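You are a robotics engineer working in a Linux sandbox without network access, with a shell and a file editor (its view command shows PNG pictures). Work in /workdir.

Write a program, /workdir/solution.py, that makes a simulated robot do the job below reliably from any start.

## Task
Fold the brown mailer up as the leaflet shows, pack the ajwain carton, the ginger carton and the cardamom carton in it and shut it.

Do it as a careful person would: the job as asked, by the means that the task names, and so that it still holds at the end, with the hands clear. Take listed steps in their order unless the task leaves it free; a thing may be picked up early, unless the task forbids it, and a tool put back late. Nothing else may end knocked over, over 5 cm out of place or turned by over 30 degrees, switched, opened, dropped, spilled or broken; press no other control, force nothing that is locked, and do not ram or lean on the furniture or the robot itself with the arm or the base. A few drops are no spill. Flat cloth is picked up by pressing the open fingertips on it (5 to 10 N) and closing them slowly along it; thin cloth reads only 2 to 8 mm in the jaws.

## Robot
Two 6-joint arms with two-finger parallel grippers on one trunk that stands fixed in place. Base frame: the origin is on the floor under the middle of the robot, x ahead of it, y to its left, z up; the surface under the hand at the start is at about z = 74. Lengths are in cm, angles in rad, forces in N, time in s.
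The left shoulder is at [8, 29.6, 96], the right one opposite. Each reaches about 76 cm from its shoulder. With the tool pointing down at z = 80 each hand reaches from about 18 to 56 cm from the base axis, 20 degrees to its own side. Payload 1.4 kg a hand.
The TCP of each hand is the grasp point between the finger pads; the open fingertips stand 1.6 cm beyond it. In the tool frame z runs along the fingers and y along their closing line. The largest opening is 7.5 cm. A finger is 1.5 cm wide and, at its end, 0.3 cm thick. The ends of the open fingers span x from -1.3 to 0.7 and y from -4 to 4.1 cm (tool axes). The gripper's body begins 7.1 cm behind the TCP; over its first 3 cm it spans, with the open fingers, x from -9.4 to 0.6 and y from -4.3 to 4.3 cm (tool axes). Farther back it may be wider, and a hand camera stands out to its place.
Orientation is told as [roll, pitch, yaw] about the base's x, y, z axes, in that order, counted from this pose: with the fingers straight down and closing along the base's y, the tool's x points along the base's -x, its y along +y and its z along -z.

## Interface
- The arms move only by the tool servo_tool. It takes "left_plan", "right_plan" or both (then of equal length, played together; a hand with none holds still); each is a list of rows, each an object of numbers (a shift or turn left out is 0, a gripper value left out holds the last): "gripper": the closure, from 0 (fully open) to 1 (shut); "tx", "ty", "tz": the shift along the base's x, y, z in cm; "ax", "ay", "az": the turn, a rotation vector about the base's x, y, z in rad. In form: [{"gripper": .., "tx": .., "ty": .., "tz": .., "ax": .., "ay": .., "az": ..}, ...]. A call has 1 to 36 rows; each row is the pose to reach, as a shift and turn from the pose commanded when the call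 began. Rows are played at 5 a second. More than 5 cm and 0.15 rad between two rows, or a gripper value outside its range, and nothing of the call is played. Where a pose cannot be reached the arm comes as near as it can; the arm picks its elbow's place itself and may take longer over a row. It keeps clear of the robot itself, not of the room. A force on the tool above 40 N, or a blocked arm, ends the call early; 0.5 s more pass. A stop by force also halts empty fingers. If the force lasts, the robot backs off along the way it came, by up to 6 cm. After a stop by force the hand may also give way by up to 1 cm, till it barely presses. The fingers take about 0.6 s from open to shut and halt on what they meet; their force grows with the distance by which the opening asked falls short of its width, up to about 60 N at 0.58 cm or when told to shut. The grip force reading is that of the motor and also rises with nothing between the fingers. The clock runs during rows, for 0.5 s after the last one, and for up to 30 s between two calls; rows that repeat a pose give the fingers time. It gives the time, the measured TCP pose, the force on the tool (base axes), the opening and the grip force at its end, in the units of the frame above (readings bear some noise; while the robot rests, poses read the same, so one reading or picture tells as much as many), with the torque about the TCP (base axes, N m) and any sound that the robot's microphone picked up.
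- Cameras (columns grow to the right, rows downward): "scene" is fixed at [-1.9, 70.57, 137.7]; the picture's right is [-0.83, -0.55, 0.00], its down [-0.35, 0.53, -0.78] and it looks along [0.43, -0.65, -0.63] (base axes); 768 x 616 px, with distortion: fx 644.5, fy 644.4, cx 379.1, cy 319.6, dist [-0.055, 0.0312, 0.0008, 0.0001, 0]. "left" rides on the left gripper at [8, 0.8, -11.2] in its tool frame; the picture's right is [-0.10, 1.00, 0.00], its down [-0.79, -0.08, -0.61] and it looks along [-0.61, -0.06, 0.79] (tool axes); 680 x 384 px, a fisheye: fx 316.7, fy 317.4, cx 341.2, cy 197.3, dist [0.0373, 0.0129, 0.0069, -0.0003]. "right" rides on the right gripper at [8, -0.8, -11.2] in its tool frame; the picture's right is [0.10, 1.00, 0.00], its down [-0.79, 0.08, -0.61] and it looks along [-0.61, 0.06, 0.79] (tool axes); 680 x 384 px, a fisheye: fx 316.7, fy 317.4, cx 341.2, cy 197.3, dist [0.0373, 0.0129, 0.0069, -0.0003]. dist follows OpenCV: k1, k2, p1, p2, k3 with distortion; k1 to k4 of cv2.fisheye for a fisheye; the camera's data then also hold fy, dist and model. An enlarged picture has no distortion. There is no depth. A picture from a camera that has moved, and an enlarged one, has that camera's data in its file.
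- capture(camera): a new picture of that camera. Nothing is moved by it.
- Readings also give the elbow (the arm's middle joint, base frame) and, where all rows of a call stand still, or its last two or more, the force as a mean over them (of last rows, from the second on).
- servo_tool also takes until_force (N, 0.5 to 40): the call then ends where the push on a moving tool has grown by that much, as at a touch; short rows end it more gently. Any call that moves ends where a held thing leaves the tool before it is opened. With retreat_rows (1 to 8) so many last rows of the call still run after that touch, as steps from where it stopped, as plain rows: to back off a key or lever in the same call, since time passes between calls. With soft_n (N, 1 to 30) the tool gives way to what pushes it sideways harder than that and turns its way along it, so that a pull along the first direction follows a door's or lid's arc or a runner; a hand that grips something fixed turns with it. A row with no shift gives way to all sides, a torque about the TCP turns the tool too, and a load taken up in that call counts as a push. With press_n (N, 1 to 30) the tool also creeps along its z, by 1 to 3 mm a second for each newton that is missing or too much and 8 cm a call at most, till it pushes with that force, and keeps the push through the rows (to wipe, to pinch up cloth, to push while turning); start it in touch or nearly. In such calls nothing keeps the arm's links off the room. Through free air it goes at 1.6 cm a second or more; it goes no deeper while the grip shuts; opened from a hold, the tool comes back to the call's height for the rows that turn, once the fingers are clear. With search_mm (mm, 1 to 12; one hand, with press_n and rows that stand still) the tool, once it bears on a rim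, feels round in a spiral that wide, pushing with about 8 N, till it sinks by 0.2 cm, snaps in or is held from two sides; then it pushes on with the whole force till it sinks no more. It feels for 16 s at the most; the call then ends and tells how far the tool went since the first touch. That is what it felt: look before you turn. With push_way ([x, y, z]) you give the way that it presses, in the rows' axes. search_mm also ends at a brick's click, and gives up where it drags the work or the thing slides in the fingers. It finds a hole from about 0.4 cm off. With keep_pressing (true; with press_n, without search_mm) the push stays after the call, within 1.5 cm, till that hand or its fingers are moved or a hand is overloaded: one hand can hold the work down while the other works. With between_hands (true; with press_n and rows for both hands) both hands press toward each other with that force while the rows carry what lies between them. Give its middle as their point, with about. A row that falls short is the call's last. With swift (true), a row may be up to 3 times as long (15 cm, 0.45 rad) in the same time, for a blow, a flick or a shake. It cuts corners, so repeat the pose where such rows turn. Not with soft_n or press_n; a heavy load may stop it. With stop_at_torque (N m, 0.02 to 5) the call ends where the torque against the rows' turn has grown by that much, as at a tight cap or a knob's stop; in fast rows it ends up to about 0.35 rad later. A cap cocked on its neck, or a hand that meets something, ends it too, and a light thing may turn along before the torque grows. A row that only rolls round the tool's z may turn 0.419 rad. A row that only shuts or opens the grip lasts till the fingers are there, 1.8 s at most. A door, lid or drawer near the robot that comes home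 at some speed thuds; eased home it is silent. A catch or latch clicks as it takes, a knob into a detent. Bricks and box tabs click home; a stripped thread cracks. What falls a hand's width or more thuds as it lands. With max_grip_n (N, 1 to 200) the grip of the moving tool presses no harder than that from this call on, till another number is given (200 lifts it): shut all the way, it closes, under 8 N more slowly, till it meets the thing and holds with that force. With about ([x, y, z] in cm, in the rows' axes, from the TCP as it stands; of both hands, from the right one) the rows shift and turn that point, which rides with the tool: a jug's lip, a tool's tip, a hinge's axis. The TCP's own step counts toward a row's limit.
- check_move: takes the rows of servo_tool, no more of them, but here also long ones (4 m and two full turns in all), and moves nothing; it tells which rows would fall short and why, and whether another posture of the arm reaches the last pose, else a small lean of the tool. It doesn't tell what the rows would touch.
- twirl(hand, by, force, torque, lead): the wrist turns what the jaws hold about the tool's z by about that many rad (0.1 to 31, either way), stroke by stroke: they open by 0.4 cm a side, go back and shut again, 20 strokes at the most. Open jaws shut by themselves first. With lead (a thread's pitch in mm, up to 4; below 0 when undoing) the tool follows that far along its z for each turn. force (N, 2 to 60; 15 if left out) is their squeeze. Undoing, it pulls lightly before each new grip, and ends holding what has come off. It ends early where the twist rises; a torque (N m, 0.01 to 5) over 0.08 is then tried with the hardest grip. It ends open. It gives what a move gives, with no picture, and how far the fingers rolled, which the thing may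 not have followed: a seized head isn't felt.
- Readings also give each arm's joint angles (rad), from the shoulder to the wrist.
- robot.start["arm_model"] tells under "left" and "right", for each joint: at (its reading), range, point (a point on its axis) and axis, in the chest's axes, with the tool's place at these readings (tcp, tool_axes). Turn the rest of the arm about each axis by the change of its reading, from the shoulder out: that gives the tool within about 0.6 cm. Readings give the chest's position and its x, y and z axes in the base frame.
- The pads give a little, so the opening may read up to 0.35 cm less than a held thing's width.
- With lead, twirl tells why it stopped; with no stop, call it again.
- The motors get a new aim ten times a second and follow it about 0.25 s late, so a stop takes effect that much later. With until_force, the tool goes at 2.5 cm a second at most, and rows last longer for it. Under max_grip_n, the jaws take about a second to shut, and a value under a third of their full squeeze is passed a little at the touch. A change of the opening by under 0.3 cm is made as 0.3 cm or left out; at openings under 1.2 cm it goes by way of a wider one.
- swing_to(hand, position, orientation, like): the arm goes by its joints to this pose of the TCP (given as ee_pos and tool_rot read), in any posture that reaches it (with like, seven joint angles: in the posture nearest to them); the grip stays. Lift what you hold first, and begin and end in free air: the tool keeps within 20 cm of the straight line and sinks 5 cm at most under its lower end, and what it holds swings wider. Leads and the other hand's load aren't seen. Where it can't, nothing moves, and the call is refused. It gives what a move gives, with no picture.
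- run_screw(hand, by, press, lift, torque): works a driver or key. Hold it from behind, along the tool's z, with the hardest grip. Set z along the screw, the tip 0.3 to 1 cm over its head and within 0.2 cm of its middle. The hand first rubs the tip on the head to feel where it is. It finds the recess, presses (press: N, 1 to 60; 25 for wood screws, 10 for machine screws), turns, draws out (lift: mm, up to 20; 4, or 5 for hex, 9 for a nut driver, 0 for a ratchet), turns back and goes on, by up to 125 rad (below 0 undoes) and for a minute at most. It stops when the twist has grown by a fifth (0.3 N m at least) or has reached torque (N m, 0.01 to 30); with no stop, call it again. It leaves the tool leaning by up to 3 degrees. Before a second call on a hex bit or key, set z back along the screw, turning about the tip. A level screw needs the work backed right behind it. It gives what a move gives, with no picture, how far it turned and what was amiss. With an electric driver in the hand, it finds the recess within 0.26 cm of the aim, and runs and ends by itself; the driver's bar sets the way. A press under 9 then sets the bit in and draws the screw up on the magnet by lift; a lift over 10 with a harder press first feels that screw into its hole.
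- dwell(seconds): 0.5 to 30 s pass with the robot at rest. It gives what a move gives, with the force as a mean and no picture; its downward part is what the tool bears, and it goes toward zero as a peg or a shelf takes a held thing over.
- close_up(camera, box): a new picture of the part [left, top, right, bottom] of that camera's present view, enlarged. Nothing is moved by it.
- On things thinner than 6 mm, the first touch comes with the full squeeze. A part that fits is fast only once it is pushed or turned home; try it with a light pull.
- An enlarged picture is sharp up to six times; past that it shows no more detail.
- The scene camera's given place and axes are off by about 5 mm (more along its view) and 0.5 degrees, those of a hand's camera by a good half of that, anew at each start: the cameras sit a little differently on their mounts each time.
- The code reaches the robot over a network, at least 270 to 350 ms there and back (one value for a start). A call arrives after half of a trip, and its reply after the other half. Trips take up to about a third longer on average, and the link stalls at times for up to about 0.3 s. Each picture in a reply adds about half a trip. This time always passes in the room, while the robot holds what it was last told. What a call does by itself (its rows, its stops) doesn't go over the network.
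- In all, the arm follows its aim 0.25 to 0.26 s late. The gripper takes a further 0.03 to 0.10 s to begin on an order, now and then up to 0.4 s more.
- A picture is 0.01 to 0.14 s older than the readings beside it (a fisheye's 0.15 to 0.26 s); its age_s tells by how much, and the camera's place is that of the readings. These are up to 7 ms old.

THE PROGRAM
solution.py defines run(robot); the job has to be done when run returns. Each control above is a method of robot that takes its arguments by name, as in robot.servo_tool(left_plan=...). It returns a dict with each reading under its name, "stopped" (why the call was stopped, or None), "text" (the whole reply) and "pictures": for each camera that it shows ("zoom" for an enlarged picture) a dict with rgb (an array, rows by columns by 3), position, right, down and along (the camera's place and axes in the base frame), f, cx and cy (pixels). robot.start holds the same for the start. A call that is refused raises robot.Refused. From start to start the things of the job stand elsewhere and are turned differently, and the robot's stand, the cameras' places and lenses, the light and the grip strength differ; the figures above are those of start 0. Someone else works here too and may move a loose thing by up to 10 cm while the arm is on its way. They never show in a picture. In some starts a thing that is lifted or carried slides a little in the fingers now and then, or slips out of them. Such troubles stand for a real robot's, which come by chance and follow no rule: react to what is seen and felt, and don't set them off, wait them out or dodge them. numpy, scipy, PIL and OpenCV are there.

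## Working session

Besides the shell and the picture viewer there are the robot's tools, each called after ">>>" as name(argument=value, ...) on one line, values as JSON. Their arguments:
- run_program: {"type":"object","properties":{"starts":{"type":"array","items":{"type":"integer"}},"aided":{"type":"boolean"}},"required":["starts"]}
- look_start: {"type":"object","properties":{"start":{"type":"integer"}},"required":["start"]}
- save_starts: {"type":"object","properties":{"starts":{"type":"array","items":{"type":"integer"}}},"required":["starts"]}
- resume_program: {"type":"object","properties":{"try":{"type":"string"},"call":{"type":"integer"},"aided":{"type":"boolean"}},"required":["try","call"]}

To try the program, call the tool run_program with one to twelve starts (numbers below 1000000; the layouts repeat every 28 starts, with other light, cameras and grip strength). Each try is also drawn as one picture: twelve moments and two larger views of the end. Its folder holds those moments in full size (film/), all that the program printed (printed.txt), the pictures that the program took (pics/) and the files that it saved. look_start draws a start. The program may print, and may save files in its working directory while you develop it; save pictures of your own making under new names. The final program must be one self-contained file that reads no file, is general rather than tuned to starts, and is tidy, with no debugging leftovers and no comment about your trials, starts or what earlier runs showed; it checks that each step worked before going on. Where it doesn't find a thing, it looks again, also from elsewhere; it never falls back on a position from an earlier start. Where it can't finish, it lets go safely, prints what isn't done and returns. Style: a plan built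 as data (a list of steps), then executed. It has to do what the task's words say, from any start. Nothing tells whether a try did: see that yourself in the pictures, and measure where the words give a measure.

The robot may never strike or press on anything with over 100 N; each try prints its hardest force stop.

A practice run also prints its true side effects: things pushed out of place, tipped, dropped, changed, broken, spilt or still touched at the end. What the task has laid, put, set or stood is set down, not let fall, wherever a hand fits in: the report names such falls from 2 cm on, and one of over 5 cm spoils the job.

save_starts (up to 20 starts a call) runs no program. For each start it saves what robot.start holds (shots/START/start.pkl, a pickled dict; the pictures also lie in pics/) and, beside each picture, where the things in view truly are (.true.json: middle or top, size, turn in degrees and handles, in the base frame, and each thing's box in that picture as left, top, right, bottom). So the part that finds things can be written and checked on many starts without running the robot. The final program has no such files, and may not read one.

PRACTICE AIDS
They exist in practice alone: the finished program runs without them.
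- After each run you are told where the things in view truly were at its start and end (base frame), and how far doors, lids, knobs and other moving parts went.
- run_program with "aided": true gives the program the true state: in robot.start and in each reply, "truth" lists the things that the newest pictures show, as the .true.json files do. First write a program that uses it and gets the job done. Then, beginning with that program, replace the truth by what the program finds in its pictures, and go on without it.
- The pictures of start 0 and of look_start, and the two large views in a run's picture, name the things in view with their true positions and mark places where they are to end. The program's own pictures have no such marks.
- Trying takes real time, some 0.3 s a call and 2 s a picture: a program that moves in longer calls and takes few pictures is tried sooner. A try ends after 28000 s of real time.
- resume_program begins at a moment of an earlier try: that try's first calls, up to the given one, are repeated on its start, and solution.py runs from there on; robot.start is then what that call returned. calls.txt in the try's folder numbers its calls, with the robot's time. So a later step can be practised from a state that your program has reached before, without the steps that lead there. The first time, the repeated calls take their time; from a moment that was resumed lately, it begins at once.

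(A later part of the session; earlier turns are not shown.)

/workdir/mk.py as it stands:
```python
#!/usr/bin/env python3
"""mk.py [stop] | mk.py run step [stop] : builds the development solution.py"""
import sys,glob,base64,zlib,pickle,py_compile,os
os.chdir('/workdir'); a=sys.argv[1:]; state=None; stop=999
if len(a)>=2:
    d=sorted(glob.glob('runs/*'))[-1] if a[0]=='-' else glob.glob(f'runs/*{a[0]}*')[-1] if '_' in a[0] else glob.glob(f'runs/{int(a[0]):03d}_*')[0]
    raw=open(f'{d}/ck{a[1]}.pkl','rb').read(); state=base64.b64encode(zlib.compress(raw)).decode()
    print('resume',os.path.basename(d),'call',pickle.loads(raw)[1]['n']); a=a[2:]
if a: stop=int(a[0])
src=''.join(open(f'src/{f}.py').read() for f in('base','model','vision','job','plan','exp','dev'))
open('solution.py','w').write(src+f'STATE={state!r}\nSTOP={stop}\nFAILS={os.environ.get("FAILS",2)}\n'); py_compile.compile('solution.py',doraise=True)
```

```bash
        self.overfold(hand, F, 3, R)
        self.unhold(holder)
        self.go(holder, *self.round_lid()[::-1])

'''
new+=part("    def side(","    def steady(")
new+='''    def steady(self, hand):
        """This hand reaches in between the walls and holds the base down."""
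        S = self.side(hand)
        R = S.tool((0, tand(LEAN), -1), (0, -1, 0))
        self.hold(hand, S.p(5.3, -0.7, CARD / 2), R, [S.way((13, -4, 13), R, 0)] * int(S.of(self.arm[hand].tip())[0] > 10))

    def unsteady(self, hand):
        self.unhold(hand, 11)
        self.go(hand, self.arm[hand].aim.but(self.side(hand).d(10, -4, 3)))

    def fold_ear(self, hand, wall):
        S, name = self.side(hand), f'{hand} {wall} ear'
        R, F = S.tool((-1, 0, -1.15), (0, -0.1, 1)), crease(self.box, name, UP)
        arc = lambda *knots: [w.but(UP * (TABLE + 2.1 - w.p[2])) for w in self.arc(F, 5.65 + 2, knots, lambda a: R, behind=0.55)]
        begin = (min(self.box[name], 20) - 28, 4.6, 0, 0)
        start = arc(begin, (0, 4.2, 0, 0))[0].but(gap=0)
        self.go(hand, S.way((22, -4, 14), S.tool((-0.5, 0, -1), (0, -1, 0)), 0), S.way((21, 0, 8), R))
        self.steady(OTHER[hand])
        self.go(hand, start.but(S.d(7, 0, 1)), start)
        self.go(hand, *arc(begin, (begin[0] + 24, 4.3, 0, 0), (20, 4.3, 1.7, 0), (90, 4.4, 1.7, 0), (150, 4.3, 1.7, 0)), step=1.5)
        trace(self, 'over')
        self.wait(4)
        self.go(hand, *arc((150, 4.3, 1.7, 0), (120, 4.4, 0, 0), (60, 4.6, 0, 0)), step=1.5)
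        self.go(hand, S.way((19, 0, 5), R))
        self.go(hand, S.way((22, -4, 14), S.tool((-0.5, 0, -1), (0, -1, 0))))
        self.unsteady(OTHER[hand])

    def true_up(self, hand):
        """Nudges the back and the front in from outside, till they stand upright."""
        S = self.side(hand)
        R = S.tool((-1, 0, -0.85), (0, -0.1, 1))
        self.go(hand, S.way((22, -4, 14), S.tool((-0.5, 0, -1), (0, -1, 0)), 0), S.way((20, -2, 10), R))
        self.steady(OTHER[hand])
        for s in (1, -1):
            way = lambda u, v, z, f=0: S.way((u, v * s, z), R, 0, (0, -f * s, 0))
            self.go(hand, way(19, 4, 6), way(17, 9, 4.5), way(8, 8.8, 4))
            self.go(hand, way(8, 7.2, 4), way(8, 6.2, 4, 3), step=1, hold=2)
            trace(self, 'nudged')
            self.go(hand, way(8, 8.5, 4), way(17, 9, 4.5))
        self.go(hand, S.way((22, -4, 14), S.tool((-0.5, 0, -1), (0, -1, 0))))
        self.unsteady(OTHER[hand])

    def fold_side(self, hand):
        self.get_under(hand)
        self.steady(OTHER[hand])
        self.roll_side(hand)
        locked = self.lock_side(hand)
        self.unsteady(OTHER[hand])
        if not locked: raise Trouble(f'the tabs of the {hand} side did not click')

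    def get_under(self, hand):
        """The other hand lifts the box by its front, and a finger gets under the side's flap."""
        S, holder = self.side(hand), OTHER[hand]
        under = lambda u, z: S.way((u, -2.8, z), S.tool((-sind(55), 0.3, -cosd(55)), (0, -1, 0)), 0)
        self.go(hand, under(26, 14), under(28, 9), under(27.5, 1))
        self.clasp(holder, LEAN, 5, [self.by_corner(holder)])
        self.go(holder, self.by_front(holder, self.box, 0, 7), hold=1)
        self.go(hand, under(27, 0.4), under(24, 0.4), step=1.5)
        self.go(holder, self.by_front(holder, self.box, 0, 5.1), step=1, hold=1)
        self.unclasp(holder)
        trace(self, 'under')

'''
new+=part("    def roll_side(","    def lock_side(").replace("self.sweep(hand, self.arc(","self.go(hand, *self.arc(").replace("        for w in ways: self.sweep(hand, [w]); trace(self)\n","        for way in ways: self.go(hand, way, step=1.5)\n        trace(self, 'rolled')\n")
new+=part("    def lock_side(","    def fold_wing(").replace("        self.go(hand, foot(4).but(S.d(0, -3, 8)))\n","        self.go(hand, foot(4).but(S.d(0, -3, 8)), foot(4).but(S.d(12, -5, 11)))\n        return self.bot.clicks > clicks\n")
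new+='''    def fold_wing(self, hand):
        """One finger takes the wing round, the other gets behind the lid, and the jaws crease it."""
        S, F, holder = self.side(hand), crease(self.box, f'{hand} wing', UP), OTHER[hand]

        def way(out, n, gap=GAPE, ahead=0):
            R = F.tool((-1, -tand(35), -tand(ahead)), (0, 1, 0))
            return F.way((out, 19.0, n), R, gap, off=pad(R, F.d(0, 0, 1), gap)).but(UP * 0.5)
        aside = S.way((21, -4, 16), S.tool((-0.5, 0, -1), (0, -1, 0)), 0)
        self.go(hand, aside, way(11, 6, 0))
        self.clasp(holder, via=[self.by_corner(holder)])
        self.go(hand, way(9, -2.5, 0, 10), way(4.7, -2.5, 0, 10))
        self.go(hand, *[way(*w) for w in ((4.5, 2, 0, 5), (3.6, 4.8, 4), (2, 5.8), (0, 5.6), (-2, 4.7), (-3.5, 3.8))], step=0.8)
        self.go(hand, way(-4.2, 3.0, 4.5), way(-4.5, 2.1, 2.3), step=0.7, hold=2)
        trace(self, f'creased {self.arm[hand].width}')
        self.wait(10)
        self.go(hand, way(-4.2, 3.0, 4.5), way(-2.5, 4.6), way(1, 5.5), way(6, 6.5), step=1.5)
        self.go(hand, way(11, 6, 0), aside)
        self.unclasp(holder)
        self.go(holder, self.by_corner(holder))

    def fold_tuck(self, hand):
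        """The jaws take the tuck flap from the side and turn it on its crease."""
        S, holder, first = self.side(hand), OTHER[hand], self.box['tuck']
        F = crease(self.box, 'tuck', S.d(1, 0, 0))

        def way(angle, gap, u=6.0, push=0):
            Q = turn(vec(0, -np.radians(angle), 0))
            return F.way(Q @ (4.2, u, 0), F.tool(Q @ (-0.6, -1, 0), Q @ (1, 0, 0)), gap, Q @ (0, 0, push))
        aside = S.way((20, -2, 19), S.tool((-0.5, 0, -1), (0, -1, 0)), 5)
        self.clasp(holder, via=[self.by_corner(holder)])
        self.go(hand, aside, way(first, 5, 13).but(UP))
        self.go(hand, way(first, 5).but(UP), step=2)
        if not self.squeeze(hand, way(first, 0).but(UP), 15, CARD): raise Trouble('the jaws missed the tuck flap')
        self.go(hand, *[way(a, 0, push=2) for a in np.linspace(first, 104, 14)], hold=10)
        trace(self, 'folded')
        self.go(hand, *[way(a, 0) for a in np.linspace(104, 60, 7)])
        self.go(hand, way(60, 3), hold=2, max_grip_n=200)
        self.go(hand, way(60, 3, 14), step=2)
        self.go(hand, aside)
        self.unclasp(holder)
        self.go(holder, self.by_corner(holder))

    def pin(self, hand):
        """This hand presses on the top of its side wall, clear of the lid's way."""
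        S = self.side(hand)
        way = lambda u, z, f=0: S.way((u, -3.6, z), S.tool((-1, 0.15, -1.1), (0, -1, 0)), 0, (0, 0, -f))
        self.go(hand, way(18, 14), way(9.4, 8.8), hold=1)
        self.settle(hand, way(9.4, 8.8))
        self.go(hand, way(9.4, 7.9), way(9.4, 7.9, 19), step=1, hold=1)
        trace(self, 'pinned')
        if self.arm[hand].tip()[2] < TABLE + 6.5: raise Trouble('the finger missed the top of the side wall')

    def close_lid(self, hand):
        """One finger bends the tuck flap down, the other comes behind the lid, and they lead the flap in."""
        S, holder, lid, tuck = self.side(hand), OTHER[hand], self.box['lid'], self.box['tuck']
        pitched = lambda pitch: S.tool((-0.85, tand(pitch), -1), (1, 0, 0))

        def on_tuck(lid, tuck, r, gap, push=0.0, off=0.0):
            p, R = self.box.but(dict(lid=lid, tuck=tuck)).point('tuck', 0, 23.91 + r, -off), pitched(0)
            return Way(p, R, gap, push * S.d(0, sind(lid), -cosd(lid)), pad(R, S.d(0, -1, 0), gap, 0.7))

        def on_lid(lid, gap, pitch, push=2.0):
            p, R = self.box.but(dict(lid=lid)).point('lid', 0, 20.1, 0), pitched(pitch)
            return Way(p, R, gap, -push * S.d(0, cosd(lid), sind(lid)), pad(R, S.d(0, 1, 0), gap, 0.7))
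        self.pin(holder)
        above = self.eased(hand, on_tuck(lid, tuck, 5.6, 0, 0, 1.5).but(UP))
        self.go(hand, S.way((16, 4, 25), S.tool((-0.9, 0.1, -1), (1, -0.5, 0)), 0), above)
        self.settle(hand, above)
        for knot in ((lid, tuck, 5.6, 0), (0, 62, 5.4, GAPE, 1), (8, 85, 5.2, GAPE, 2.5), (12, 105, 5, 6.5, 3.5), (18, 120, 4.7, 5, 3)):
            self.go(hand, on_tuck(*knot), step=1, hold=1)
            trace(self)
        for knot in ((30, 4.2, 10), (45, 4.2, 25), (58, 4.2, 38), (68, 4.5, 30), (70, GAPE, 8), (90, GAPE, 5), (90, GAPE, 5, 8)):
            self.go(hand, on_lid(*knot), step=1, hold=1)
            trace(self)
        self.wait(8)
        self.go(hand, on_lid(90, GAPE, 5, 0), on_lid(90, GAPE, 5, 0).but(UP * 8))
        self.go(hand, self.post(hand))
        self.unhold(holder, 6)
'''
open('src/job.py','w').write(new)
E
cat > src/plan.py <<'E'


# ---- The plan: what is to be done, the move with its arguments, and the creases after it as (expected, least, most) ----
def side_creases(hand): return {f'{hand} {part}': (90, 70, 110) for part in ('outer', 'top', 'inner')}


UPRIGHT = 88, 68, 108
PLAN = [
    ('find the blank', Folder.survey, (), None),
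    *[(f'set the {name} carton aside', Folder.set_aside, (name,), None) for name in CARTONS],
    ('lay the blank across the table', Folder.lay_across, (), None),
    ('lift the edge of the front wall', Folder.start_front, (), {'front': (13, 6, 40)}),
    ('lift the edge of the tuck flap', Folder.start_tuck, (), {'tuck': (13, 6, 40)}),
    ('raise the back wall', Folder.raise_back, (), {'back': UPRIGHT, 'lid': (-19, -45, 20)}),
    ('raise the front wall', Folder.raise_front, (), {'front': UPRIGHT}),
    ('turn the box to face the robot', Folder.turn_to_face, (), {}),
    *[(f'fold in the {hand} {wall} ear', Folder.fold_ear, (hand, wall), {f'{hand} {wall} ear': (88, 62, 125)})
      for hand in HANDS for wall in ('front', 'back')],
    ('set the walls upright', Folder.true_up, ('left',), {'front': UPRIGHT, 'back': UPRIGHT}),
    *[(f'roll and lock the {hand} side', Folder.fold_side, (hand,), side_creases(hand)) for hand in HANDS],
    ('pack the ajwain carton', Folder.pack, ('ajwain', 2.0, 5.2), {}),
    ('pack the ginger carton', Folder.pack, ('ginger', -2.4), {}),
    ('make room for the third carton', Folder.make_room, (), {}),
    ('pack the cardamom carton', Folder.pack, ('cardamom', -0.1), {}),
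    *[(f'fold the {hand} lid wing', Folder.fold_wing, (hand,), {f'{hand} wing': (93, 72, 125)}) for hand in HANDS],
    ('fold the tuck flap', Folder.fold_tuck, ('right',), {'lid': (-14, -45, 20), 'tuck': (53, 35, 125)}),
    ('shut the lid', Folder.close_lid, ('right',), {'lid': (90, 83, 100), 'tuck': (90, 70, 125)}),
]


def carry_out(job, move, arguments, creases, tries=3):
    """Does a step and looks at what came of it; tries again if it did not work."""
    for left in reversed(range(tries)):
        try:
            move(job, *arguments)
            if creases is None: return
            job.look({name: limits[0] for name, limits in creases.items()})
            off = [name for name, (_, least, most) in creases.items() if not least < job.box[name] < most]
            if not off: return
            raise Trouble(f'the {off[0]} stands at {job.box[off[0]]:.0f} degrees')
        except Trouble as why:
            log('TROUBLE', why)
            fail(job)
            job.withdraw()
            if not left: raise
            if creases is not None: job.look({name: job.box[name] for name in creases})
E
cat > src/dev.py <<'E'


import builtins, pickle, base64, zlib, traceback, time
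np.set_printoptions(precision=1, suppress=True, linewidth=200)
SHORT={'front wall':('F','front'),'back wall':('B','back'),'lid':('Lid','lid'),'tuck flap':('Tk','tuck')}
for _s in HANDS:
    for _n,_k,_m in (('front ear','fe','front ear'),('back ear','be','back ear'),('outer wall','o','outer'),('wall top','t','top'),('inner wall','i','inner'),('lid wing','w','wing')): SHORT[f'{_s} {_n}']=(_s[0]+_k,f'{_s} {_m}')
def log(*a):
    with open('log.txt', 'a') as f: builtins.print(*a, file=f)
class Proxy:
    def __init__(s, r, st): s.r, s.st, s.start, s.Refused = r, st, r.start, r.Refused; s.see(r.start)
    def see(s, rep):
        for t in rep.get('truth', []): s.st['T'][t['name']] = t
        if 'time' in rep: s.st['t'] = rep['time']
        for line in rep.get('text', '').split('\n'):
            if line.strip() and not re.match(r'(time|left|right|chest|stopped|truth|picture|camera|taken|stops so far|[0-9.]+ times)', line): log('   TEXT', line[:150])
    def __getattr__(s, n):
        def call(**k):
            s.st['n'] += 1; rep = getattr(s.r, n)(**k); s.see(rep); return rep
        return call
ST = dict(n=0, T={}, ang={}, fix=None, t=0, pos=None, looks=0, car={})
def to_mine(job, p, yaw):
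    m = ST['T']['brown mailer']
    if ST['fix'] is None: ST['fix'] = (vec(*m['centre'][:2], TABLE), job.box.origin, wrap(job.box['yaw'] - m['yaw']))
    o0, o1, dy = ST['fix']; return o1 + spin(dy) @ (vec(*p) - o0), yaw + dy
def true_box(job):
    T = ST['T']; m = T.get('brown mailer')
    if not m or job.arm['left'].true is job.arm['left'].told: return None
    p, yaw = to_mine(job, m['centre'], m['yaw']); b = Box(*p[:2], yaw)
    for n, (_, k) in SHORT.items(): b[k] = T.get('brown mailer ' + n, {}).get('now', 0)
    return b
def ang(job, hand):
    T=ST['T']; return ' '.join(f'{k}{T.get(f"brown mailer {n}", {}).get("now")}' for k,n in (('o',hand+' outer wall'),('t',hand+' wall top'),('i',hand+' inner wall'),('F','front wall'),('B','back wall')))
def peek(job, *cams):
    for c in cams: job.bot.robot.capture(camera=c)
fmt = lambda a, n=1: ','.join(f'{x:.{n}f}' for x in a).replace('-0.0', '0')
def keep(job, views, expected):
    ST['looks'] += 1; b = true_box(job)
    pickle.dump(dict(views=[dict(at=v.at, axes=v.axes, lens=v.lens, png=cv2.imencode('.png', v.rgb)[1]) for v in views], expected=expected, box=dict(job.box), true=b and dict(b)), open(f'look{ST["looks"]:02d}.pkl', 'wb'))
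def report(job, card, table):
    b, e = true_box(job), job.box; o = f"  look{ST['looks']} {e['x']:.1f},{e['y']:.1f},{e['yaw']:.0f} leak{100 * table / max(card, 1):.1f}"
    if b:
        o += f" err {fmt((e.origin - b.origin)[:2])},{wrap(e['yaw'] - b['yaw']):.1f}" + ''.join(f' {s}:{e[k]:.0f}/{b[k]:.0f}' for s, k in SHORT.values() if abs(e[k] - b[k]) > 3.5)
    log(o)
def report_carton(job, name, found):
    t = ST['T'].get(name + ' carton'); o = f'  saw {name} {found}'
    if t and found is not None and true_box(job): p, yaw = to_mine(job, t['centre'], t['yaw']); o += f" err {fmt(found[:2] - p[:2])},{wrap(found[2] - yaw, 180):.0f}"
    log(o)
def trace(job, tag=''):
    o = f'  {tag}'; f = fmt
    b = true_box(job) if job.box else None
    if b:
        R = spin(job.box['yaw']); d = (b.origin - job.box.origin) @ R; dy = wrap(b['yaw'] - job.box['yaw']); m = ST['T']['brown mailer']
        pos = f" M{f(d[:2])} y{dy:.0f}" + (f" tilt{m['tilt']}" if m['tilt'] else '')
        if pos != ST['pos']: o += pos; ST['pos'] = pos
        for s, k in SHORT.values():
            if abs(b[k] - ST['ang'].get(s, 0)) > .9: o += f' {s}={b[k]:.0f}'; ST['ang'][s] = b[k]
        for n in CARTONS:
            t = ST['T'].get(n + ' carton')
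            if not t: continue
            p = (vec(*t['centre']) - (*m['centre'][:2], TABLE)) @ spin(m['yaw'])
            if np.abs(p[:2]).max() < 11:
                s = f" {n[:3]}({f(p)},{wrap(t['yaw'] - m['yaw'] - 90, 180):.0f}" + (f" tilt{t['tilt']})" if t['tilt'] else ')')
                if s != ST['car'].get(n): o += s; ST['car'][n] = s
    if job.box and tag != 'end':
        R = spin(job.box['yaw'])
        for h, a in job.arm.items():
            key = tuple(np.round(a.tip() * 2))
            if key == ST.get(h) or a.tip()[2] > TABLE + 17 and abs(a.tip()[1]) > 20: continue
            ST[h] = key; o += f" |{h[0]} {f((a.tip()-job.box.origin)@R)} e{f((a.tip()-a.aim.p)@R)} P{f(a.push()@R,0)}"
    log(o)
def snap(job, P=None, rad=22):
    v = View(ST['scene']); P = job.box.origin + UP * 7 if P is None else P; u = v.pixel(P); s = rad * v.lens['f'] / norm(P - v.at)
    job.bot.robot.close_up(camera='scene', box=[int(x) for x in (max(0, u[0] - s), max(0, u[1] - s * .8), min(768, u[0] + s), min(616, u[1] + s * .8))])
class Halt(Exception): pass
def fail(job):
    trace(job, 'fail'); ST['fails'] = ST.get('fails', 0) + 1
    if job.box: snap(job)
    if ST['fails'] > FAILS: raise Halt
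def run(robot):
    first = 0
    if STATE:
        job, st, first = pickle.loads(zlib.decompress(base64.b64decode(STATE)))
        ST.update(st, fails=0); j = Folder.__new__(Folder); j.__dict__ = job['job']; job_bot = Bot.__new__(Bot); job_bot.reply = job['reply']; job_bot.clicks = 0
        job_bot.arm = j.arm = {h: revive(a) for h, a in job['arm'].items()}; job_bot.robot = Proxy(robot, ST); j.bot = job_bot
        j.__dict__.update({k: revive(v) for k, v in j.__dict__.items() if k not in ('bot', 'arm')}); job = j
    else:
        ST['scene'] = dict(robot.start['pictures']['scene'], rgb=np.zeros((2, 2, 3), 'u1')); job = Folder(Proxy(robot, ST))
    for i, (words, move, args, creases) in enumerate(PLAN + [('', 0, 0, 0)]):
        if i < first: continue
        state = dict(job={k: freeze(v) for k, v in job.__dict__.items() if k not in ('bot', 'arm', 'views')}, reply={k: v for k, v in job.bot.reply.items() if k != 'pictures'}, arm={h: freeze(a) for h, a in job.arm.items()})
        pickle.dump((state, ST, i), open(f'ck{i}.pkl', 'wb'))
        if i >= STOP or not words: break
        log(f"[{i}] {words} call {ST['n']} t={ST['t']:.0f}")
        try: carry_out(job, move, args, creases)
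        except Halt: return
        except Exception as e:
            log('FAIL', repr(e) if isinstance(e, Trouble) else traceback.format_exc()[-900:]); trace(job, 'fail'); snap(job); return
        trace(job, 'end')
    if not words: job.park(); log('DONE')
    snap(job)
def freeze(o):
    if type(o).__name__ == 'Box': return ('@', 'Box', dict(o))
    if type(o).__name__ in ('Arm', 'Chain', 'Way', 'Frame'): return ('@', type(o).__name__, {k: freeze(v) for k, v in o.__dict__.items()})
    if type(o) is dict: return {k: freeze(v) for k, v in o.items()}
    return o
def revive(o):
    if type(o) is tuple and len(o) == 3 and type(o[0]) is str and o[0] == '@':
        c = globals()[o[1]]
        if c is Box: b = Box(); b.update(o[2]); return b
        x = c.__new__(c); x.__dict__ = {k: revive(v) for k, v in o[2].items()}; return x
    if type(o) is dict: return {k: revive(v) for k, v in o.items()}
    return o
E
sed -i "s/f'STATE={state!r}\\\\nSTOP={stop}\\\\n'/f'STATE={state!r}\\\\nSTOP={stop}\\\\nFAILS={os.environ.get(\"FAILS\",2)}\\\\n'/" mk.py
cat > dry.py <<'E'
#!/usr/bin/env python3
"""Runs the built solution.py against a perfect robot with no world: finds reach errors. dry.py [starts]"""
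import pickle, sys, os, json, glob, numpy as np
src=open('/workdir/solution.py').read(); os.makedirs('/tmp/dry',exist_ok=True); os.chdir('/tmp/dry')
for start in sys.argv[1:] or ['23']:
  g={'__name__':'s'}; exec(compile(src,'solution.py','exec'),g); globals().update({k:g[k] for k in ('vec','Box','HULL','STAND','CARTONS')})
  st=pickle.load(open(f'/workdir/shots/{start}/start.pkl','rb'))
  T={t['name']:t for f in glob.glob(f'/workdir/shots/{start}/pics/*.true.json') for t in json.load(open(f))['things']}
  class R:
    class Refused(Exception): pass
    start=dict(st,text='')
    def __getattr__(s,n): return lambda **k: dict(text='',stopped=None,pictures=st['pictures'])
  worst={}; step=['']; rowsn=[0]; notes=[]
  def play(self,rows,options):
    self.clicks+=1; rowsn[0]+=max(map(len,rows.values()))*.2+.85
    for h,part in rows.items():
        a=self.arm[h]
        for row in part:
            q=row[2]; m=np.abs(q-a.true.limits.T).min(0); j=int(m.argmin()); w=row[1]
            if m[j]<worst.get((step[0],h),(0.03,))[0]: worst[step[0],h]=(round(float(m[j]),2),j+1,np.round(w.p))
            H=HULL.copy(); H[:,1]=np.where(np.abs(H[:,1])>6,np.sign(H[:,1])*(w.gap/2+2.85),H[:,1])
            c=(np.abs(H@w.R.T+w.tcp)-STAND).max(1).min()
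            if c<worst.get((step[0],h,'stand'),(-0.5,))[0]: worst[step[0],h,'stand']=(round(float(c),1),np.round(w.p))
        a.sent,a.aim,a.goal,a.loaded,a.lag=part[-1]; a.q=a.goal; a.width=max(a.aim.gap,0.3)
  def log(*a):
    if a and str(a[0]).startswith('['): step[0]=a[0].split(']')[0][1:]
    if a and a[0] in('FAIL','TROUBLE'): print(start,step[0],*a)
  J=g['Folder']; g['Bot'].play=play; g['log']=log; g['FAILS']=0
  for n in('trace','peek','snap','report_carton'): g[n]=lambda *a,**k:None
  def survey(s):
    s.park(); m=T['brown mailer']; s.box=Box(*m['centre'][:2],m['yaw']); s.cartons.update({n:vec(*T[n+' carton']['centre'][:2],T[n+' carton']['yaw']) for n in CARTONS}); job[0]=s
  job=[None]
  def look(s,e=()): job[0]=s; s.bot.move({h:[s.post(h)] for h in g['HANDS']}); s.box=s.box.but(dict(e))
  def squeeze(s,h,w,f,width): s.go(h,w,hold=4); s.arm[h].width=width; return True
  def draw(s,h,n,f=J.draw_in): notes.append('draw '+n); f(s,h,n)
  def put(s,h,n,w,r,f=J.put): notes.append(f'{n[:3]}{np.round(w.p[:2]).astype(int)}') if abs(w.p[1])>20 else 0; f(s,h,n,w,r)
  g['PLAN'][0]=('s',survey,(),None); J.look=look; J.squeeze=squeeze; J.in_jaws=lambda *a:None; J.draw_in=draw; J.put=put
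  g['find_carton']=lambda v,n,z=0: job[0].cartons[n].copy()
  g['run'](R())
  print(start,'last',step[0],f'{rowsn[0]:.0f}s',*notes,*[f'\n    {k} {v}' for k,v in worst.items()])
E
./mk.py; time ./dry.py 23 21
```

```text
23 8 TROUBLE the left hand cannot reach [37. -6. 87.]
23 last 8 236s ajw[54 46] gin[36 49] 
    ('8', 'right', 'stand') (-1.6, array([ 33., -20.,  75.]))
21 2 TROUBLE the left hand cannot reach [48. 45. 78.]
21 last 2 48s ajw[38 46] 
    ('1', 'left', 'stand') (-0.8, array([20., 12., 79.])) 
    ('2', 'left', 'stand') (-0.8, array([24., 37., 79.]))
real	0m1.829s
user	0m1.826s
sys	0m0.115s
```

```bash
cd /workdir && wc -l src/*.py mk.py dry.py && cat src/base.py
```

```text
  227 src/base.py
  113 src/dev.py
    1 src/exp.py
  733 src/job.py
   99 src/model.py
   46 src/plan.py
  203 src/vision.py
   11 mk.py
   40 dry.py
 1473 total
import copy
import re

import cv2
import numpy as np
from scipy.optimize import least_squares
from scipy.spatial.transform import Rotation as Rot

# ---- Small geometry (cm, N; angles in degrees where a name ends in d or the plan gives them) ----
HANDS = ('left', 'right')
SIDE = {'left': 1, 'right': -1}
OTHER = {'left': 'right', 'right': 'left'}
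UP = np.array([0, 0, 1.0])
DOWN = np.diag([-1.0, 1.0, -1.0])
norm = np.linalg.norm


class Trouble(Exception):
    """A step did not work."""


def vec(*a): return np.array(a, float)
def unit(v): return np.asarray(v, float) / norm(v)
def turn(v): return cv2.Rodrigues(np.asarray(v, float).reshape(3, 1))[0]
def spin(deg): return turn(UP * np.radians(deg))
def rotvec(R): return Rot.from_matrix(R).as_rotvec()
def sind(a): return np.sin(np.radians(a))
def cosd(a): return np.cos(np.radians(a))
def tand(a): return np.tan(np.radians(a))
def atand(y, x): return np.degrees(np.arctan2(y, x))
def wrap(a, period=360): return (a + period / 2) % period - period / 2


def tool(z, x):
    """The tool's axes: fingers along z, camera side toward x."""
    z = unit(z)
    x = unit(np.asarray(x, float) - z * (z @ x))
    return np.column_stack([x, np.cross(z, x), z])


# ---- The arms ----
JOINTS = [0, 1, 3, 4, 5, 6]
STIFF = vec(80, 80, 80, 12, 11, 11) * 100        # N cm / rad
RUB = vec(3, 9, 7, 5, 5, 4) / 1000               # lag of each joint from friction, rad
SAG = vec(0, 3, -3, 0, 0, 0) / 1000
FLEX = 0.08                                      # give of the links, as a share of the motors' give
TIP = vec(-0.2, 0, 1.6)                          # end of the shut fingers in the tool frame
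GAPE = 7.5
# The gripper's outermost points in the tool frame (camera, plate, open fingers, wrist), and the space that the robot's stand takes.
HULL = np.array([(x, s * y, z) for s in (1, -1) for x, y, z in (
    (10.3, 2, -11), (10.3, 2, -14.5), (-9.4, 4.3, -7.1), (-7, 6.6, -5.9), (1, 6.6, -5.9), (5, 5, -20), (-5, 5, -20))])
STAND = vec(19.8, 45.5, 87.8)


class Chain:
    def __init__(self, model, chest):
        self.zero = np.array(model['at'])[JOINTS]
        self.limits = np.array(model['range'])[JOINTS]
        self.points = np.array(model['point'])[JOINTS] + chest
        self.axes = np.array([unit(model['axis'][j]) for j in JOINTS])
        self.tcp = np.array(model['tcp']) + chest
        self.R = Rot.from_matrix(np.array(model['tool_axes']).T).as_matrix()

    def adjusted(self, x):
        """This arm with joint offsets x[:6], and its foot shifted by x[6:9] and turned by x[9:12]."""
        c, B, foot = copy.copy(self), turn(x[9:12]), self.points[0]
        c.zero, c.axes, c.R = self.zero - x[:6], self.axes @ B.T, B @ self.R
        c.points, c.tcp = ((p - foot) @ B.T + foot + x[6:9] for p in (self.points, self.tcp))
        return c

    def links(self, q):
        R, t, points, axes = np.eye(3), np.zeros(3), [], []
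        for p, a, d in zip(self.points, self.axes, q - self.zero):
            points.append(R @ p + t)
            axes.append(R @ a)
            Q = turn(a * d)
            R, t = R @ Q, t + R @ (p - Q @ p)
        return R @ self.tcp + t, R @ self.R, np.array(points), np.array(axes)

    def fk(self, q): return self.links(q)[:2]

    def jac(self, q, off=np.zeros(3)):
        p, R, points, axes = self.links(q)
        return p, R, np.vstack([np.cross(axes, p + R @ off - points).T, axes.T])

    def ik(self, p, R, q, rounds=40):
        weight = vec(1, 1, 1, 20, 20, 20)
        for _ in range(rounds):
            a, B, J = self.jac(q)
            e, J = np.r_[p - a, rotvec(R @ B.T)] * weight, J * weight[:, None]
            if e @ e < 1e-4: break
            dq = np.linalg.solve(J.T @ J + np.eye(6), J.T @ e)
            q = np.clip(q + dq * min(1, 0.4 / (np.abs(dq).max() + 1e-9)), *self.limits.T)
        return q, norm(e)


class Way:
    """A waypoint: the tool's point `off` is at p and bears on the work with f; the jaws are `gap` apart."""
    def __init__(self, p, R, gap=None, f=(0, 0, 0), off=TIP):
        self.p, self.R, self.gap, self.f, self.off = vec(*p), R, gap, vec(*f), vec(*off)

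    @property
    def tcp(self): return self.p - self.R @ self.off

    def but(self, shift=(0, 0, 0), **changes):
        w = copy.copy(self)
        w.__dict__.update(changes)
        w.p, w.f = w.p + shift, vec(*w.f)
        return w

    def toward(self, o, t):
        p = self.tcp + self.R @ o.off
        return Way(p + (o.p - p) * t, turn(rotvec(o.R @ self.R.T) * t) @ self.R,
                   self.gap + (o.gap - self.gap) * t, self.f + (o.f - self.f) * t, o.off)


class Arm:
    """One arm: `told` is the kinematics that the robot reads and takes, `true` the calibrated one."""
    def __init__(self, name, start):
        self.name, self.side = name, SIDE[name]
        self.told = self.true = Chain(start['arm_model'][name], vec(*start['chest position']))
        self.mount = np.zeros(6)
        self.read(start)
        self.rebase(self.width)

    def read(self, reply):
        get = lambda key: reply[f'{self.name}_{key}']
        self.reading = vec(*get('ee_pos')), Rot.from_euler('xyz', get('tool_rot')).as_matrix() @ DOWN
        self.q = self.told.ik(*self.reading, np.array(get('joint angles'))[JOINTS])[0]
        self.width = get('width')

    def rebase(self, gap):
        """Takes the measured pose as the commanded one."""
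        self.sent, self.goal, self.loaded, self.lag = self.reading, self.q, self.q, np.zeros(6)
        p, R = self.true.fk(self.q)
        self.aim = Way(p + R @ TIP, R, gap)

    def pose(self): return self.true.fk(self.q - FLEX * (self.loaded - self.q))

    def tip(self):
        p, R = self.pose()
        return p + R @ self.aim.off

    def push(self):
        """The force of the tool on the work, from the give of the joints."""
        J, w = self.true.jac(self.q, self.aim.off)[2][:3], 1 / (STIFF * RUB)
        return np.linalg.lstsq(J.T * w[:, None], STIFF * (self.loaded - self.q) * w, rcond=None)[0]

    def reaches(self, w, margin=0.05):
        seed = vec(np.arctan2(w.p[1] - 30 * self.side, w.p[0] - 6), 0.5, 1.4, 1.0, 1.57, 0)
        seed[4] = self.told.limits[4].mean()
        q, miss = self.true.ik(w.tcp, w.R, np.clip(seed, *self.true.limits.T), 60)
        return miss < 0.05 and np.abs(q - self.true.limits.T).min() > margin and not (np.abs(HULL @ w.R.T + w.tcp) < STAND).all(1).any()

    def rows(self, ways):
        """For each waypoint the joints' aim: led by their give under the load, and by their friction."""
        goal, before, lag, out = self.goal, self.q, self.lag, []
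        for w in ways:
            goal, miss = self.true.ik(w.tcp, w.R, goal)
            if miss > 1.0: raise Trouble(f'the {self.name} hand cannot reach {np.round(w.p)}')
            give = self.true.jac(goal, w.off)[2][:3].T @ w.f / STIFF
            lag = np.clip(lag + 2 * (goal + FLEX * give - before), -RUB, RUB)
            before, loaded = goal + FLEX * give, goal + (1 + FLEX) * give
            out.append((self.told.fk(np.clip(loaded + lag + SAG, *self.told.limits.T)), w, goal, loaded, lag))
        return out


class Bot:
    def __init__(self, robot):
        self.robot, self.reply, self.clicks = robot, robot.start, 0
        self.arm = {h: Arm(h, robot.start) for h in HANDS}

    def move(self, paths, step=4.0, hold=0, carrying=False, **options):
        """Plays waypoints, {hand: [Way, ...]}, of both hands in step with each other."""
        now, ways = {h: self.arm[h].aim for h in paths}, {h: [] for h in paths}
        for i in range(max(map(len, paths.values()))):
            nxt = {h: p[min(i, len(p) - 1)] for h, p in paths.items()}
            nxt = {h: w.but(gap=now[h].gap) if w.gap is None else w for h, w in nxt.items()}
            n = max(max(norm(w.tcp - now[h].tcp) / step + norm(w.f - now[h].f) / 4,
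                        norm(rotvec(w.R @ now[h].R.T)) / 0.12, 1) for h, w in nxt.items())
            n = int(np.ceil(n - 1e-6))
            for h in paths: ways[h] += [now[h].toward(nxt[h], (j + 1) / n) for j in range(n)]
            now = nxt
        rows = {h: self.arm[h].rows(w) for h, w in ways.items()}
        rows = {h: r + r[-1:] * hold for h, r in rows.items()}
        done, total = 0, max(map(len, rows.values()))
        while done < total:
            stop = self.play({h: r[done:done + 36] for h, r in rows.items()}, options)
            if not stop:
                done += 36
                continue
            log('STOP', stop[:150])
            pressing = {h: [a.aim] for h, a in self.arm.items() if h not in paths and a.aim.f.any()}
            for arm in self.arm.values(): arm.rebase(arm.aim.gap)
            if pressing: self.move(pressing)
            if carrying or 'left the tool' not in stop: raise Trouble(f'a move ended early: {stop}')
            done = min(done + int(re.search(r'row (\d+)', stop)[1]), total - 1)
            return self.move({h: [row[1] for row in r[done:]] for h, r in rows.items()}, step, **options)

    def play(self, rows, options):
        """One call of the servo; returns why it ended early, if it did."""
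        plans = {}
        for h, part in rows.items():
            p0, R0 = self.arm[h].sent
            plans[h + '_plan'] = [
                dict(zip(('tx', 'ty', 'tz', 'ax', 'ay', 'az', 'gripper'),
                         map(float, (*(p - p0), *rotvec(R @ R0.T), np.clip(1 - w.gap / GAPE, 0, 1)))))
                for (p, R), w, *_ in part]
        try:
            self.reply = self.robot.servo_tool(**plans, **options)
        except self.robot.Refused as why:
            raise Trouble(f'a move was refused: {why}')
        self.clicks += self.reply['text'].count('click')
        for arm in self.arm.values(): arm.read(self.reply)
        for h, part in rows.items():
            arm = self.arm[h]
            arm.sent, arm.aim, arm.goal, arm.loaded, arm.lag = part[-1]
        if not self.reply['stopped']:
            short = [f'{k}: {v}' for k, v in self.reply.items() if 'out of reach' in k]
            if short:
                for h in rows: self.arm[h].rebase(self.arm[h].aim.gap)
                raise Trouble(f'a move fell short: {short}')
        return self.reply['stopped']

    def photo(self, camera):
        picture = self.robot.capture(camera=camera)['pictures'][camera]
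        return View(picture, self.arm.get(camera))
```

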